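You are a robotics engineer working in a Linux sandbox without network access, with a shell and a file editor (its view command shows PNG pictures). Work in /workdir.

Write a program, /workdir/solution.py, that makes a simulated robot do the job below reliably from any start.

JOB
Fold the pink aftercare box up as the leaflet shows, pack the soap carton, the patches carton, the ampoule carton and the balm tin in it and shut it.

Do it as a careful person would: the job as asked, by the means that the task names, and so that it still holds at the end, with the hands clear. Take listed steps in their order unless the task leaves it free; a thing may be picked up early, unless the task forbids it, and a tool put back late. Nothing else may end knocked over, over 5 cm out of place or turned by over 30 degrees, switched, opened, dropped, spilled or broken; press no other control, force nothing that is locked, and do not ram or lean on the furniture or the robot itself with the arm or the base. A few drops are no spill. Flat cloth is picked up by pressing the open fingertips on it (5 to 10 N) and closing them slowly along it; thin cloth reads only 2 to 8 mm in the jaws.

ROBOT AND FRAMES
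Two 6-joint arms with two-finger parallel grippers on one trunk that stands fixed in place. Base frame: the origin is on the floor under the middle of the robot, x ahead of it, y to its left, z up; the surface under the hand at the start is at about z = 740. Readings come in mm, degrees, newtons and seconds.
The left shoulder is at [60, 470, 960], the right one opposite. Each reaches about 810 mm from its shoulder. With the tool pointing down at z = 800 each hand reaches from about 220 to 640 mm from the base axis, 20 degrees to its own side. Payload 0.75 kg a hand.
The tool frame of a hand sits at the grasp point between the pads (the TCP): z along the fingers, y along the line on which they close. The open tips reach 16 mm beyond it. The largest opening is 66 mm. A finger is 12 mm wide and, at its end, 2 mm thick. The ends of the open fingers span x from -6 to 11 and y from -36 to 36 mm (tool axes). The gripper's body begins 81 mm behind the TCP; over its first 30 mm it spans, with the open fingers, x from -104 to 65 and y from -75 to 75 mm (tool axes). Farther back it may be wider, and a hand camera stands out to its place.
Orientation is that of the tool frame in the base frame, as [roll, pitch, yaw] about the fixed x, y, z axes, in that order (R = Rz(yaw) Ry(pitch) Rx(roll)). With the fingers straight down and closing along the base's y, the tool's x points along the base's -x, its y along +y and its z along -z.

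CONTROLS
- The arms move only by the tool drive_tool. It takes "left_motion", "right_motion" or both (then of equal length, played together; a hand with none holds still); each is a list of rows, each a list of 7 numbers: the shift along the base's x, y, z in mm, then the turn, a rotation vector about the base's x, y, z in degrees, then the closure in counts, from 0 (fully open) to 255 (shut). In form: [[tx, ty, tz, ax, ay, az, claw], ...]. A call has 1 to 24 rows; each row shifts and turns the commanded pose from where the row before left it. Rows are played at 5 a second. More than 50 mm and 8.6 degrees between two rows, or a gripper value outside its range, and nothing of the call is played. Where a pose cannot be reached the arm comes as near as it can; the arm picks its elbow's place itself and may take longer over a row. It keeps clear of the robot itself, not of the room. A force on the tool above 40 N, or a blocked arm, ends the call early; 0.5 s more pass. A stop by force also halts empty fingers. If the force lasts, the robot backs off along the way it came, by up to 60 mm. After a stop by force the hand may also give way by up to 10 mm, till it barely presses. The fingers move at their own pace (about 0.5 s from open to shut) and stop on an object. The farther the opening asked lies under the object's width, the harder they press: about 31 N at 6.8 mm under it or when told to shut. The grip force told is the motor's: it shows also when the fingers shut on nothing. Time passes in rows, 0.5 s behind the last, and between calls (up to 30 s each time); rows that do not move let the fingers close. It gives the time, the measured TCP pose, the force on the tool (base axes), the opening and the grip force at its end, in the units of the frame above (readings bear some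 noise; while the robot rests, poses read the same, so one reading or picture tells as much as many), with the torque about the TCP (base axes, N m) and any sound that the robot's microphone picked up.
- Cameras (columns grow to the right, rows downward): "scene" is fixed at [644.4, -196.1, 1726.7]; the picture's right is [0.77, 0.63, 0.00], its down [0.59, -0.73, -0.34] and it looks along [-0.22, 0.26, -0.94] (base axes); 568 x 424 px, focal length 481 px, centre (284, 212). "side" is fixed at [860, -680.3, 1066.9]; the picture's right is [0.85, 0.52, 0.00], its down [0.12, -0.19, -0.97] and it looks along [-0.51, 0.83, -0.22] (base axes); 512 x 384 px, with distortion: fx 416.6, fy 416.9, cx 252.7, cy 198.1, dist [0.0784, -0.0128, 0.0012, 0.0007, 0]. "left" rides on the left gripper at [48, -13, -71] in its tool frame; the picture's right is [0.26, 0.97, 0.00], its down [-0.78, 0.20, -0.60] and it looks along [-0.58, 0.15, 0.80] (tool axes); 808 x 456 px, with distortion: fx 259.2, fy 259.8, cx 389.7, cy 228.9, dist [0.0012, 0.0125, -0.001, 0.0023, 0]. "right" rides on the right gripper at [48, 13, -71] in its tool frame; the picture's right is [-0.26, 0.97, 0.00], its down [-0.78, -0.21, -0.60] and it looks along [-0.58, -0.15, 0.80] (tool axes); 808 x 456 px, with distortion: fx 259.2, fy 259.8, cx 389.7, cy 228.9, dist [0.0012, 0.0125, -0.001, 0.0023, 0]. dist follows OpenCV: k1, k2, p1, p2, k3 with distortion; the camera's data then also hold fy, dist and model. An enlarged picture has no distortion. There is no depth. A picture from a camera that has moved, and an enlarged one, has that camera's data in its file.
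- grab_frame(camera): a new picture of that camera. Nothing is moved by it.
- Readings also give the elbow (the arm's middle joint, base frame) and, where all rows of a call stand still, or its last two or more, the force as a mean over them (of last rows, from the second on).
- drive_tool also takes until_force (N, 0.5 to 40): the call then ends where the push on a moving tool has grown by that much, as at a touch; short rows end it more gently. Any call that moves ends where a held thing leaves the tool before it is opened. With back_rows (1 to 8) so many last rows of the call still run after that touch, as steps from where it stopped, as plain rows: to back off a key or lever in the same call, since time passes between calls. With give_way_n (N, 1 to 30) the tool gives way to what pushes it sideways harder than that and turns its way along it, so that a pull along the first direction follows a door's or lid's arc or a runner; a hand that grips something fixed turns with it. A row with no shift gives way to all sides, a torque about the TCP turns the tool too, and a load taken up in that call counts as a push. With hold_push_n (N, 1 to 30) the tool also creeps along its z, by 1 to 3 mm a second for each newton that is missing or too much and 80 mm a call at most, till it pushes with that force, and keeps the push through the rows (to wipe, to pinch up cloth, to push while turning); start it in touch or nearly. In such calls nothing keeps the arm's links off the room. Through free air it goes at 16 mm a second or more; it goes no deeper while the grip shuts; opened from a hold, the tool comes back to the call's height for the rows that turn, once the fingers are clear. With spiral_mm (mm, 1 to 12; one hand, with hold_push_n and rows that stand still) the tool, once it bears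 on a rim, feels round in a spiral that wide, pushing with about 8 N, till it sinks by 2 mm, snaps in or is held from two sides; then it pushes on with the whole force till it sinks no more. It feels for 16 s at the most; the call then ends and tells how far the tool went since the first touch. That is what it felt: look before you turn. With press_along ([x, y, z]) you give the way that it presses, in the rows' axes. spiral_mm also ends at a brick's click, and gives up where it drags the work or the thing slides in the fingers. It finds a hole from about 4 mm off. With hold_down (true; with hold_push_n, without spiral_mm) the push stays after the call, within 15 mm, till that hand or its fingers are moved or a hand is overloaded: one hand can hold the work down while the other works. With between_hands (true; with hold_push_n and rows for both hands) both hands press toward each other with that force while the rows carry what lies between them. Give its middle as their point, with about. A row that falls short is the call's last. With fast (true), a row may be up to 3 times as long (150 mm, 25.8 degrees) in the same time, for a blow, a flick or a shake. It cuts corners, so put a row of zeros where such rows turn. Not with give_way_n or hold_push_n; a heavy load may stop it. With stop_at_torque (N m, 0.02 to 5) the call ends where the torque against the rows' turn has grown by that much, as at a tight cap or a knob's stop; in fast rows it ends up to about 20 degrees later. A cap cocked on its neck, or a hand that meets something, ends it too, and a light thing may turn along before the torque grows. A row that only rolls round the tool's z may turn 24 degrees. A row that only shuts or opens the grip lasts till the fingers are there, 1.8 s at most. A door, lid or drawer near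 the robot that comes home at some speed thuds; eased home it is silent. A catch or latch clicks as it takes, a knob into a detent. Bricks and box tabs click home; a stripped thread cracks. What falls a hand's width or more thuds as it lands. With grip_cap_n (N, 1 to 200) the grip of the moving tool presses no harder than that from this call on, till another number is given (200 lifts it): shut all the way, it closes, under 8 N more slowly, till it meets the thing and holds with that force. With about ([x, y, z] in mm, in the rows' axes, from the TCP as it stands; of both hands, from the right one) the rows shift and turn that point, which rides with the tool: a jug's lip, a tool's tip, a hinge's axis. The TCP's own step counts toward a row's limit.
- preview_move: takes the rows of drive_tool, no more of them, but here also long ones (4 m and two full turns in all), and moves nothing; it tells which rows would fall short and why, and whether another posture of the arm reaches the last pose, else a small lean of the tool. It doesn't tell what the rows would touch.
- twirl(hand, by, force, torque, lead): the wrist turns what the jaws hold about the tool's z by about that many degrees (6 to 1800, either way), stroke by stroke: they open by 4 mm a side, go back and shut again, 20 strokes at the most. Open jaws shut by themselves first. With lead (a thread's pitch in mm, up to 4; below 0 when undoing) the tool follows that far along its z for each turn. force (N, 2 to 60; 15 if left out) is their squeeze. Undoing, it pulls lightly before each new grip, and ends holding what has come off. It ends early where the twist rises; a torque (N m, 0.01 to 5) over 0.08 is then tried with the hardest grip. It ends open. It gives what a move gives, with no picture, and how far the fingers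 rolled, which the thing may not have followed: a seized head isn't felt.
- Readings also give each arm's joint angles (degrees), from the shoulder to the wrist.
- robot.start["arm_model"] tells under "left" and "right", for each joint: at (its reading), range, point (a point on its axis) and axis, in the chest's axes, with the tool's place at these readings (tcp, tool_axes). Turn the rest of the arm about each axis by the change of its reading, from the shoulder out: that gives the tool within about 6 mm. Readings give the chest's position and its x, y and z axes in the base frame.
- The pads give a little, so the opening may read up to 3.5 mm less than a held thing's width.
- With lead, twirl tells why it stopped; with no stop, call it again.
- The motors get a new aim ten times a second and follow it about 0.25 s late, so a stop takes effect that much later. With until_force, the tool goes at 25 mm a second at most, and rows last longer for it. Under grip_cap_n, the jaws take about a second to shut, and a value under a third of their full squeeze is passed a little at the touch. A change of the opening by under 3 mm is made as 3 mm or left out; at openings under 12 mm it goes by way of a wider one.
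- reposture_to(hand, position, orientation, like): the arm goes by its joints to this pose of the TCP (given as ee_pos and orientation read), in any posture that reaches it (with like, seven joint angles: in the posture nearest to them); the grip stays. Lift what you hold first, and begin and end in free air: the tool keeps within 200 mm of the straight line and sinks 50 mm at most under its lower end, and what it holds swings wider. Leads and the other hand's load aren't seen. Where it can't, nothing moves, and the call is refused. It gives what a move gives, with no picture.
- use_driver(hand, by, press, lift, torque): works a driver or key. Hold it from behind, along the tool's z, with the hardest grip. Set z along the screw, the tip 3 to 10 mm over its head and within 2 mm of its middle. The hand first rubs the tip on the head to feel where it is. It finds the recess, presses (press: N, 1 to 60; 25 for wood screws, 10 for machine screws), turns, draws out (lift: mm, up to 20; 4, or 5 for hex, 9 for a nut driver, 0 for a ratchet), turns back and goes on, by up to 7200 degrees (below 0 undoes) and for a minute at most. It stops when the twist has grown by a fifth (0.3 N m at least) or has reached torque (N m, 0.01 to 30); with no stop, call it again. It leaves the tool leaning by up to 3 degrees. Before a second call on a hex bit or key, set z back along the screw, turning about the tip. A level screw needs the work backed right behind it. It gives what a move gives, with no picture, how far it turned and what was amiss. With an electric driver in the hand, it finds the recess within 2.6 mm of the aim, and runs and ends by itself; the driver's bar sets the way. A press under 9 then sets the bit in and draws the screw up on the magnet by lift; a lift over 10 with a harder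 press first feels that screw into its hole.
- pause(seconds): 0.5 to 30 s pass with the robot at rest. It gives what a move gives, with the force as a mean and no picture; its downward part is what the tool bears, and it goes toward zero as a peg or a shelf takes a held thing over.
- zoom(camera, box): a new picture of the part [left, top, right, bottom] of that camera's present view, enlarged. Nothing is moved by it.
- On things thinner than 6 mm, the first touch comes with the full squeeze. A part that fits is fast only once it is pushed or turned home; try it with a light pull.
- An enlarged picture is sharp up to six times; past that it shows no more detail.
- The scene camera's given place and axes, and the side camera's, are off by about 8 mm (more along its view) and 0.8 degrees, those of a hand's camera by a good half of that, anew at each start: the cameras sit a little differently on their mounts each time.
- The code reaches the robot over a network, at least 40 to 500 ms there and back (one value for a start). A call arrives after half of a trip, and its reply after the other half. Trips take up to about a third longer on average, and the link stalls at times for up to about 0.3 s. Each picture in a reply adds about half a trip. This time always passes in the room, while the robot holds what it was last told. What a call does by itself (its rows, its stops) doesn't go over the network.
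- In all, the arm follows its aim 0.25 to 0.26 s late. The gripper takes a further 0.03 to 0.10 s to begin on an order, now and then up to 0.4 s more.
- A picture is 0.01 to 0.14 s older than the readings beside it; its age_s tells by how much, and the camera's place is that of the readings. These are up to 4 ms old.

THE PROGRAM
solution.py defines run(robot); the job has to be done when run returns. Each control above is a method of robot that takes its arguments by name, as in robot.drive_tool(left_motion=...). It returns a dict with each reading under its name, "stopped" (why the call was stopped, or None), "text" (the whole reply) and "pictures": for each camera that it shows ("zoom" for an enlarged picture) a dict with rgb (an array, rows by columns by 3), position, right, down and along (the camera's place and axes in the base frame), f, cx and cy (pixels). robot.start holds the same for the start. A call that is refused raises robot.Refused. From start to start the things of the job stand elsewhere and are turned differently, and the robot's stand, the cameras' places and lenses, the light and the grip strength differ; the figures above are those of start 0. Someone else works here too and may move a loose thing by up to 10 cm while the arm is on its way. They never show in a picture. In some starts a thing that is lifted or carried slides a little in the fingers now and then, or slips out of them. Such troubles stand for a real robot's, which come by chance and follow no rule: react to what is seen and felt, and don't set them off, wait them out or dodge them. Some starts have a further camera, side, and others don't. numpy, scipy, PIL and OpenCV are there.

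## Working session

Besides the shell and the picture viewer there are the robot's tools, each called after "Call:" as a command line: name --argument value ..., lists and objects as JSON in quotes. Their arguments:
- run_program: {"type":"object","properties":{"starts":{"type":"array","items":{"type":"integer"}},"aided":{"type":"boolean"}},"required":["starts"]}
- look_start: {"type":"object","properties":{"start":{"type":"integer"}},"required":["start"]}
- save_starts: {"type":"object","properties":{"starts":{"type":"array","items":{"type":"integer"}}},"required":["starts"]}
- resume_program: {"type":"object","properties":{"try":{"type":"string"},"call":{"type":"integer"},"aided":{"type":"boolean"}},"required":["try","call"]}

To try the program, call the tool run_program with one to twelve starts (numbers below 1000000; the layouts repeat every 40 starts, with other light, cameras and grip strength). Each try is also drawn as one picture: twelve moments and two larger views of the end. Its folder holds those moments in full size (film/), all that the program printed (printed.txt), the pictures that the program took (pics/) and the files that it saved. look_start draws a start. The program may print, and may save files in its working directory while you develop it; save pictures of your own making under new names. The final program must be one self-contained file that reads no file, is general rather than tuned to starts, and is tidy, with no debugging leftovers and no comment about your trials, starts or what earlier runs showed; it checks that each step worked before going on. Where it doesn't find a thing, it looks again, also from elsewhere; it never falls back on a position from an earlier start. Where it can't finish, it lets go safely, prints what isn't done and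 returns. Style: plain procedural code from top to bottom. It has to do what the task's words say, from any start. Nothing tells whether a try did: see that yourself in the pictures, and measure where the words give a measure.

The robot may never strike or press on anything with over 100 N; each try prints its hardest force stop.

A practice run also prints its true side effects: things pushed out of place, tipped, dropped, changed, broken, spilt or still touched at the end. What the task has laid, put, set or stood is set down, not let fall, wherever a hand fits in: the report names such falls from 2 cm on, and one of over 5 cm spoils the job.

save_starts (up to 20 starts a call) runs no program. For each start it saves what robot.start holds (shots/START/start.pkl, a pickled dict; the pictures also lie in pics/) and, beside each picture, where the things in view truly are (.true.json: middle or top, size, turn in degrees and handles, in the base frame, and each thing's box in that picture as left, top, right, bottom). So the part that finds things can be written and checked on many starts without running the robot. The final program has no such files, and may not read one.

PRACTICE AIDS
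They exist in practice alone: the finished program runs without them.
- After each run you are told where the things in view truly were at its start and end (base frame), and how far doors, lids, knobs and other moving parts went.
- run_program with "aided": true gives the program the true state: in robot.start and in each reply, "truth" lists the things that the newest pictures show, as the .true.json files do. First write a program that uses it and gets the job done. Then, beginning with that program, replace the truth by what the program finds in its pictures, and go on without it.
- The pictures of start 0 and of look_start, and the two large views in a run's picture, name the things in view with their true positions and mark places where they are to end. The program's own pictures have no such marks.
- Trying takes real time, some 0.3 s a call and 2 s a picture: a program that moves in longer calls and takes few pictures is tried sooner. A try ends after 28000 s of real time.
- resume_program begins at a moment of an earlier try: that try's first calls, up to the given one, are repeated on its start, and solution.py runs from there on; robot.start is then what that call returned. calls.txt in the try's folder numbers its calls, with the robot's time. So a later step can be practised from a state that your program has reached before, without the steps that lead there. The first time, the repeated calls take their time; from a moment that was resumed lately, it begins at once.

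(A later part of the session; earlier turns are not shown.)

View /tmp/a.png

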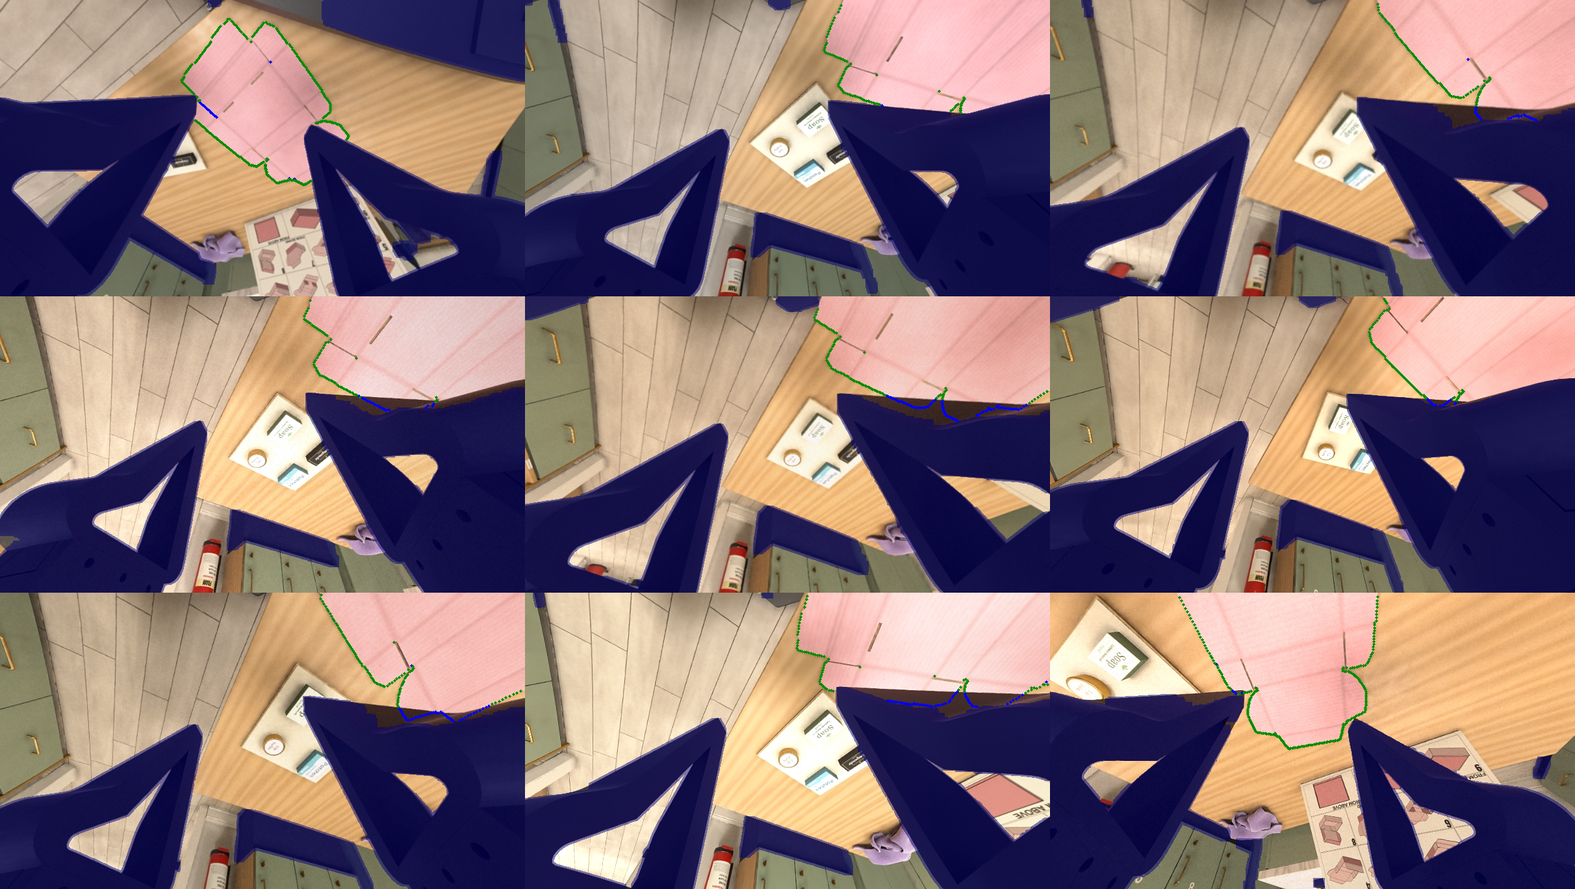

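```bash
cd /workdir && ls && wc -l prog/* src/* tools/*
```

```text
exp
pics
prog
runs
shots
solution.py
src
src_exp
start0
tools
  263 prog/a_geometry.py
  194 prog/b_vision.py
   34 src/kin0.py
  338 src/mot0.py
   53 src/vis0.py
   41 tools/dry.py
   12 tools/last.py
    9 tools/mk.py
   28 tools/util.py
   13 tools/vt.py
  985 total
```

```bash
cd /workdir && cat prog/a_geometry.py prog/b_vision.py
```

```text
"""Folds the pink mailer box, packs the four items into it and shuts it.

Lengths are in mm, forces in N, and angles in degrees unless they are joint angles (radians).
The box frame has its origin under the middle of the box's floor, x to the right, y toward the
lid and z up. The hand cameras are fitted to a model of the hinged card; that gives the box frame
as the looking arm sees it, and the angle of every crease.
"""
import re

import cv2
import numpy as np
from scipy.ndimage import map_coordinates
from scipy.spatial.transform import Rotation

HANDS = ('left', 'right')
TABLE = 740.0
UP = np.array([0.0, 0.0, 1.0])

state = {}   # the robot, its newest readings and what is known of the box and the items
arms = {}    # for each hand: kinematics, calibration and where it was last sent


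class Trouble(Exception):
    """A step did not work out."""


# ---------------------------------------------------------------- geometry

def unit(v):
    v = np.asarray(v, float)
    return v / np.linalg.norm(v)


def sind(a):
    return np.sin(np.radians(a))


def cosd(a):
    return np.cos(np.radians(a))


def rotation(vector):
    """The matrix of a rotation vector (radians)."""
    angle = np.sqrt(vector @ vector)
    if angle < 1e-12:
        return np.eye(3)
    x, y, z = vector / angle
    K = np.array([[0, -z, y], [z, 0, -x], [-y, x, 0]])
    return np.eye(3) + np.sin(angle) * K + (1 - np.cos(angle)) * K @ K


def rotation_vector(R):
    return Rotation.from_matrix(R).as_rotvec()


def turned(axis, degrees):
    return rotation(np.radians(degrees) * np.asarray(axis, float))


def orthonormal(columns):
    U, _, Vt = np.linalg.svd(np.array(columns, float).T)
    return U @ Vt


def tool_axes(z, x):
    """The tool's orientation with its fingers along z and its x axis as near to x as can be."""
    z = unit(z)
    x = unit(np.asarray(x, float) - z * np.dot(x, z))
    return np.array([x, np.cross(z, x), z]).T


def lean(toward_x, toward_y):
    """The direction of fingers that point down, and by these angles toward x and y."""
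    return unit([np.tan(np.radians(toward_x)), np.tan(np.radians(toward_y)), -1])


def flat_frame(x, y, yaw):
    return turned(UP, yaw), np.array([x, y, TABLE])


def yaw_of(R):
    return np.degrees(np.arctan2(R[1, 0], R[0, 0]))


# ---------------------------------------------------------------- arm kinematics

JOINTS = [0, 1, 3, 4, 5, 6]   # the readings hold one more joint, which never moves


def arm_model(start, hand):
    model = start['arm_model'][hand]
    chest = np.array([0, 0, 960.0])
    return dict(at=np.radians(model['at'])[JOINTS], range=np.radians(model['range'])[JOINTS],
                point=np.array(model['point'])[JOINTS] + chest,
                axis=np.array([unit(model['axis'][j]) for j in JOINTS]),
                tcp=np.array(model['tcp']) + chest, R=orthonormal(model['tool_axes']))


def chain(model, q):
    """The tool's place and orientation, the Jacobian and a point on each joint's axis."""
    R, t = np.eye(3), np.zeros(3)
    axes, points = np.empty((6, 3)), np.empty((6, 3))
    for j, (axis, point) in enumerate(zip(model['axis'], model['point'])):
        axes[j], points[j] = R @ axis, R @ point + t
        turn = rotation(axis * (q[j] - model['at'][j]))
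        t = t + R @ (point - turn @ point)
        R = R @ turn
    p = R @ model['tcp'] + t
    return p, R @ model['R'], np.vstack([np.cross(axes, p - points).T, axes.T]), points


def solve_joints(model, p, R, q):
    """The joint angles near q that give this pose, and by how much they miss it."""
    q = np.array(q, float)
    weight = np.array([1, 1, 1, 200, 200, 200.0])
    for _ in range(60):
        p_now, R_now, J, _ = chain(model, q)
        error = np.r_[p - p_now, rotation_vector(R @ R_now.T)] * weight
        if np.abs(error).max() < 0.01:
            break
        J = J * weight[:, None]
        step = np.linalg.solve(J.T @ J + 4 * np.eye(6), J.T @ error)
        q = np.clip(q + step * min(1, 0.4 / np.abs(step).max()), *model['range'].T)
    return q, np.linalg.norm(error)


def gravity_torque(model, q):
    """What the arm's own weight puts on each joint, in N m."""
    p, R, J, at = chain(model, q)
    masses = [(0.8, (at[1] + at[2]) / 2, 2), (0.45, (at[2] + at[3]) / 2, 3),
              (0.45, 0.7 * at[4] + 0.3 * at[3], 4), (0.15, at[5], 5),
              (0.75, p - 115 * R[:, 2] - 10 * R[:, 0], 6)]
    torque = np.zeros(6)
    for mass, centre, n in masses:
        arm = centre - at[:n]
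        torque[:n] += 9.81e-3 * mass * (J[4, :n] * arm[:, 0] - J[3, :n] * arm[:, 1])
    return torque


# ---------------------------------------------------------------- the card

CARD = 2.5


def both_halves(half):
    return half + [(-x, y) for x, y in half[::-1]]


def mirrored(outline):
    return [(-x, y) for x, y in outline[::-1]]


def ear_outline(sx, sy):
    points = [(88.9, 63.3), (134.2, 63.3), (134.2, 102.5), (124.3, 122.1), (88.9, 122.1)]
    return [(sx * x, sy * y) for x, y in points][::sx * sy]


SIDE = [(86.5, -63.3), (136.2, -63.3), (136.2, 63.3), (86.5, 63.3)]
WING = [(82.2, 124.3), (90, 126), (98.7, 131.8), (107, 141), (116.3, 155.6), (123.8, 171.1),
        (123.8, 217.2), (82.2, 234.2)]

# name: (parent, a point on the crease, the direction away from the crease, outline when flat)
PANELS = {
    'floor': (None, None, None, both_halves([(86.5, -66.5), (86.5, 66.5)])),
    'left side': ('floor', (-86.5, 0), (-1, 0), mirrored(SIDE)),
    'right side': ('floor', (86.5, 0), (1, 0), SIDE),
    'left front ear': ('left side', (0, -63.3), (0, -1), ear_outline(-1, -1)),
    'right front ear': ('right side', (0, -63.3), (0, -1), ear_outline(1, -1)),
    'left back ear': ('left side', (0, 63.3), (0, 1), ear_outline(-1, 1)),
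    'right back ear': ('right side', (0, 63.3), (0, 1), ear_outline(1, 1)),
    'front wall': ('floor', (0, -66.5), (0, -1), both_halves([(87.3, -117.7), (87.3, -66.5)])),
    'wall top': ('front wall', (0, -117.7), (0, -1), both_halves([(83, -124.5), (83, -117.7)])),
    'inner wall': ('wall top', (0, -124.5), (0, -1), both_halves(
        [(29.5, -173), (32.3, -176), (62.3, -176), (65, -173), (80, -173), (83, -124.5)])),
    'back wall': ('floor', (0, 66.5), (0, 1), both_halves([(85.8, 66.5), (85.8, 117.5)])),
    'lid': ('back wall', (0, 117.5), (0, 1), both_halves([(82.2, 117.5), (82.2, 240.7)])),
    'left wing': ('lid', (-82.2, 0), (-1, 0), mirrored(WING)),
    'right wing': ('lid', (82.2, 0), (1, 0), WING),
    'flap': ('lid', (0, 240.7), (0, 1), both_halves([(76.3, 240.7), (64.7, 283.7)])),
}
NAMES = list(PANELS)
CREASE_AXIS = {name: np.cross([*panel[2], 0], UP) for name, panel in PANELS.items() if panel[0]}


def ancestry(name):
    return [name] + ancestry(PANELS[name][0]) if name else []


# MOVES_WITH[i, j]: panel i moves when crease j is folded
MOVES_WITH = np.array([[other in ancestry(name) for other in NAMES] for name in NAMES])


def panel_frames(angles):
    """For each panel, the rotation and shift that take its flat points into the box frame."""
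    R, t = np.empty((len(NAMES), 3, 3)), np.empty((len(NAMES), 3))
    R[0], t[0] = np.eye(3), UP * CARD / 2
    for i, name in enumerate(NAMES[1:], 1):
        parent, point = NAMES.index(PANELS[name][0]), np.array([*PANELS[name][1], 0])
        fold = turned(CREASE_AXIS[name], angles[name])
        R[i], t[i] = R[parent] @ fold, t[parent] + R[parent] @ (point - fold @ point)
    return R, t


def blank_map():
    """A map of the flat blank at 4 pixels a mm that holds each panel's number, else -1."""
    numbers = np.full((2000, 1200), -1, np.int16)
    for i, panel in enumerate(PANELS.values()):
        corners = np.round((np.array(panel[3]) + (150, 200)) * 4).astype(np.int32)
        cv2.fillPoly(numbers, [corners], i)
    return numbers


BLANK_MAP = blank_map()


def panel_at(xy):
    column = np.clip((xy[..., 0] + 150) * 4 + 0.5, 0, 1199).astype(int)
    row = np.clip((xy[..., 1] + 200) * 4 + 0.5, 0, 1999).astype(int)
    return BLANK_MAP[row, column]


def outline_samples():
    """Points along all outlines: their panel, flat place, outward normal, and whether it is a cut."""
    panel, place, normal = [], [], []
    for i, (_, _, _, outline) in enumerate(PANELS.values()):
        for a, b in zip(np.array(outline, float), np.roll(outline, -1, axis=0)):
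            length = np.linalg.norm(b - a)
            if length < 7.5:
                continue
            along = (b - a) / length
            for s in np.linspace(2.5, length - 2.5, int(length / 4) + 1):
                panel.append(i)
                place.append([*(a + s * along), 0])
                normal.append([along[1], -along[0], 0])
    place, normal = np.array(place), np.array(normal)
    return np.array(panel), place, normal, panel_at(place + normal) < 0


def face_samples():
    """Points all over the faces: their panel and flat place."""
    place = np.array([(x, y, 0) for x in np.arange(-132, 133, 12.0) for y in np.arange(-170, 283, 12.0)])
    panel = panel_at(place)
    return panel[panel >= 0], place[panel >= 0]


EDGE_PANEL, EDGE_PLACE, EDGE_NORMAL, EDGE_CUT = outline_samples()
FACE_PANEL, FACE_PLACE = face_samples()


def placed(frames, panel, points):
    return np.einsum('nij,nj->ni', frames[0][panel], points) + frames[1][panel]


def first_hit(frames, eye, rays, panels=range(len(NAMES))):
    """The number of the panel that each ray from the eye meets first, else -1."""
    hit, depth = np.full(len(rays), -1), np.full(len(rays), np.inf)
    for i in panels:
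        origin, way = (eye - frames[1][i]) @ frames[0][i], rays @ frames[0][i]
        s = (np.sign(origin[2]) * CARD / 2 - origin[2]) / (way[:, 2] + 1e-9)
        nearer = (s > 0) & (s < depth) & (panel_at(origin[:2] + s[:, None] * way[:, :2]) == i)
        hit[nearer], depth[nearer] = i, s[nearer]
    return hit


# ---------------------------------------------------------------- pictures

def to_pixels(view, points):
    """Where points given in the camera's axes show, and whether they lie within the picture."""
    depth = np.maximum(points[..., 2], 1.0)
    x, y = np.clip(points[..., 0] / depth, -3, 3), np.clip(points[..., 1] / depth, -3, 3)
    k1, k2, p1, p2, k3 = view['dist']
    r2 = x * x + y * y
    radial = 1 + r2 * (k1 + r2 * (k2 + r2 * k3))
    u = view['f'] * (x * radial + 2 * p1 * x * y + p2 * (r2 + 2 * x * x)) + view['cx']
    v = view['fy'] * (y * radial + 2 * p2 * x * y + p1 * (r2 + 2 * y * y)) + view['cy']
    height, width = view['rgb'].shape[:2]
    inside = (points[..., 2] > 15) & (r2 < 3.6) & (u > 3) & (u < width - 4) & (v > 3) & (v < height - 4)
    return np.stack([u, v], -1), inside


def to_rays(view, pixels):
    matrix = np.array([[view['f'], 0, view['cx']], [0, view['fy'], view['cy']], [0, 0, 1]])
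    xy = cv2.undistortPoints(np.asarray(pixels, float).reshape(-1, 1, 2), matrix, view['dist'])[:, 0]
    return np.c_[xy, np.ones(len(xy))]


def sample(image, pixels):
    return map_coordinates(image, [pixels[..., 1], pixels[..., 0]], order=1, mode='nearest')


def make_view(picture, R, t):
    """A picture with its camera's axes and place, and the maps that the fits work on."""
    view = dict(rgb=picture['rgb'], R=R, t=t, f=picture['f'], fy=picture.get('fy', picture['f']),
                cx=picture['cx'], cy=picture['cy'], dist=np.array(picture.get('dist', [0.0] * 5), float))
    smooth = cv2.GaussianBlur(picture['rgb'].astype(np.float32), (0, 0), 0.8)
    red, green, blue = np.moveaxis(smooth, 2, 0)
    view['light'] = light = smooth.max(2)
    # about 1 for the card, lit or shaded, and about 0 for wood and greys
    view['pink'] = np.clip((red + blue - 2 * green) / (light - smooth.min(2) + 15), 0, 0.9)
    view['pink'][blue > red] = 0
    # the robot's own dark parts hide what is behind them
    dark = (light < 0.36 * np.percentile(light, 85)) & (cv2.blur(red - green, (5, 5)) < 0.25 * light + 4)
    dark = cv2.morphologyEx(dark.astype(np.uint8), cv2.MORPH_OPEN, np.ones((9, 9), np.uint8))
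    view['open'] = 1 - cv2.dilate(dark, np.ones((7, 7), np.uint8)).astype(np.float32)
    view['card'] = np.clip((view['pink'] - 0.4) / 0.15, -1, 1) * view['open']
    return view


def find_steps(image, valid, pixels, normals, reach):
    """Along each normal, the offset and the size of the best drop in the image within the reach."""
    s = np.arange(-reach - 1.5, reach + 1.6, 0.5)
    line = pixels[:, None] + normals[:, None] * s[:, None]
    value, usable = sample(image, line), sample(valid, line) > 0.99
    drop = np.maximum(value[:, :-6] - value[:, 6:], 0) * (usable[:, :-6] & usable[:, 6:])
    s = s[3:-3]
    best = np.argmax(drop * (1 - 0.5 * (s / reach) ** 2), 1)
    weight = drop ** 2 * np.exp(-0.5 * ((s - s[best][:, None]) / 1.5) ** 2) + 1e-12
    return (weight * s).sum(1) / weight.sum(1), drop[np.arange(len(best)), best]


def edge_normals(view, points, along, outward):
    """Pixels of edge points (camera axes), whether they show, and the edges' normals in the picture."""
    pixels, inside = to_pixels(view, points)
    tangent = to_pixels(view, points + 0.5 * along)[0] - pixels
    normals = tangent[:, ::-1] * (1, -1) / (np.linalg.norm(tangent, axis=1)[:, None] + 1e-9)
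    side = ((to_pixels(view, points + 0.5 * outward)[0] - pixels) * normals).sum(1)
    return pixels, inside, normals * np.sign(side)[:, None]


def normal_gradient(view, points, normals):
    """How far an edge shifts in the picture, across itself, per mm that its point moves."""
    pixels = to_pixels(view, points)[0]
    return np.stack([((to_pixels(view, points + 0.1 * step)[0] - pixels) * normals).sum(1) * 10
                     for step in np.eye(3)], 1)


# ---------------------------------------------------------------- seeing the box

def camera_in(box, view):
    return box[0].T @ view['R'], (view['t'] - box[1]) @ box[0]


def box_edges(view, box, frames):
    """The edge points at which pink should give way to something else in this view."""
    R, eye = camera_in(box, view)
    face = frames[0][EDGE_PANEL, :, 2]
    outward = np.einsum('nij,nj->ni', frames[0][EDGE_PANEL], EDGE_NORMAL)
    points = placed(frames, EDGE_PANEL, EDGE_PLACE)
    sight = eye - points
    sight /= np.linalg.norm(sight, axis=1)[:, None]
    facing = (sight * face).sum(1)
    points = points + face * np.sign(facing)[:, None] * CARD / 2
    pixels, inside, normals = edge_normals(view, (points - eye) @ R, np.cross(face, outward) @ R, outward @ R)
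    keep = inside & (np.abs(facing) > 0.12) & (sample(view['open'], pixels) > 0.99)
    if not keep.any():
        return points[keep], pixels[keep], normals[keep], EDGE_PANEL[keep]
    points, pixels, normals, panel = points[keep], pixels[keep], normals[keep], EDGE_PANEL[keep]
    cut_shows = (EDGE_CUT & ((sight * outward).sum(1) > 0.4))[keep]
    within = first_hit(frames, eye, to_rays(view, pixels - 2 * normals) @ R.T)
    beyond = first_hit(frames, eye, to_rays(view, pixels + 5 * normals) @ R.T)
    keep = (within == panel) & ((beyond < 0) | cut_shows)
    return points[keep], pixels[keep], normals[keep], panel[keep]


def search_box(view, box, angles, shift, turn):
    """The box frame, within this shift and turn on the table, that best covers the pink."""
    points = placed(panel_frames(angles), FACE_PANEL, FACE_PLACE)
    centre = points.mean(0) * (1, 1, 0)
    for step, thin in ((12, 3), (5, 1), (2, 1)):
        card = cv2.GaussianBlur(view['card'], (0, 0), step / 3)
        card = np.where(card < 0, 1.5 * card, card)
        R, eye = camera_in(box, view)
        offsets = np.arange(-(shift // step), shift // step + 1) * step
        shifts = np.array([(x, y, 0) for x in offsets for y in offsets], float)
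        best = (-np.inf, None, None)
        for yaw in np.arange(-(turn // (step / 2.5)), turn // (step / 2.5) + 1) * step / 2.5:
            moved = (points[::thin] - centre) @ turned(UP, yaw).T + centre
            pixels, inside = to_pixels(view, ((moved - eye) @ R)[None] + (shifts @ R)[:, None])
            pixels = (pixels * inside[..., None] + 0.5).astype(int)
            score = (card[pixels[..., 1], pixels[..., 0]] * inside).sum(1)
            score -= 0.02 * (np.linalg.norm(shifts, axis=1) + 2.5 * abs(yaw)) / thin
            if score.max() > best[0]:
                best = (score.max(), yaw, shifts[score.argmax()])
        spin = turned(UP, best[1])
        box = (box[0] @ spin, box[1] + box[0] @ (best[2] + centre - spin @ centre))
        shift, turn = step + 3, step / 2.5 + 1.3
    return box


def pixel_grid(view, box):
    """Rays through a coarse grid of pixels, in the box frame, and how pink each of them is."""
    height, width = view['card'].shape
    v, u = np.mgrid[4:height:7, 4:width:7].reshape(2, -1)
    known = view['open'][v, u] > 0
    u, v = u[known], v[known]
    return to_rays(view, np.c_[u, v]) @ camera_in(box, view)[0].T, view['card'][v, u]


def search_angle(view, box, angles, name, span):
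    """The angle of this crease, within the span of its present value, that best explains the view."""
    eye = camera_in(box, view)[1]
    rays, card = pixel_grid(view, box)
    moving = MOVES_WITH[:, NAMES.index(name)]
    free = first_hit(panel_frames(angles), eye, rays, np.flatnonzero(~moving)) < 0
    rays, card = rays[free], card[free]
    tries = np.arange(max(-6, angles[name] - span), angles[name] + span + 0.1, 2.5)
    scores = []
    for angle in tries:
        frames = panel_frames({**angles, name: angle})
        covered = card[first_hit(frames, eye, rays, np.flatnonzero(moving)) >= 0].sum()
        _, pixels, normals, panel = box_edges(view, box, frames)
        mine = moving[panel]
        drop = find_steps(view['pink'], view['open'], pixels[mine], normals[mine], 3)[1]
        scores.append(covered + 3 * (np.minimum(drop, 0.4) - 0.1).sum() - abs(angle - angles[name]) / span)
    return tries[np.argmax(scores)]


def fit_box(view, box, angles, doubt, reaches=(9, 6, 4, 3, 3), sway=(3.0, 1.0)):
    """Fits the box frame and the creases to the card's edges.

    doubt gives the spread of each crease that may be fitted, sway that of the frame's height and tilt.
    Returns the frame, the angles, their spreads and the number and share of the edge points found.
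    """
    names = list(doubt)
    index = [NAMES.index(name) for name in names]
    angles, (R, t) = dict(angles), box
    stiffness = 1 / np.array([8, 8, sway[0], sway[1], sway[1], 3] + [doubt[name] for name in names]) ** 2
    moved = np.zeros(len(stiffness))
    for reach in reaches:
        frames = panel_frames(angles)
        points, pixels, normals, panel = box_edges(view, (R, t), frames)
        if len(points) < 10:
            return dict(box=(R, t), angles=angles, spread=dict(doubt), found=0, share=0.0, sure=np.inf)
        offset, drop = find_steps(view['pink'], view['open'], pixels, normals, reach)
        R_camera, eye = camera_in((R, t), view)
        gradient = normal_gradient(view, (points - eye) @ R_camera, normals) @ R_camera.T
        columns = [gradient, np.radians(np.cross(points, gradient))]
        for name, j in zip(names, index):
            lever = points - frames[0][j] @ [*PANELS[name][1], 0] - frames[1][j]
            swing = np.cross(frames[0][j] @ CREASE_AXIS[name], lever)
            columns.append((np.radians((swing * gradient).sum(1)) * MOVES_WITH[panel, j])[:, None])
        J = np.hstack(columns)
        step = np.zeros(len(moved))
        for k in range(5):
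            miss = offset - J @ step
            weight = 0.25 * (drop > 0.15) / (1 + (miss / max(0.8, reach / (1 + k))) ** 2)
            normal = J.T @ (J * weight[:, None]) + np.diag(stiffness)
            step = np.linalg.solve(normal, J.T @ (weight * offset) - stiffness * moved)
        moved += step
        R, t = R @ rotation(np.radians(step[3:6])), t + R @ step[:3]
        for name, change in zip(names, step[6:]):
            angles[name] += change
    spread = np.sqrt(np.diag(np.linalg.inv(normal)))
    found = (drop > 0.15) & (np.abs(miss) < 2)
    return dict(box=(R, t), angles=angles, spread=dict(zip(names, spread[6:])), found=int(found.sum()),
                share=found.mean(), sure=max(spread[0], spread[1]), normal=normal[:6, :6])
```

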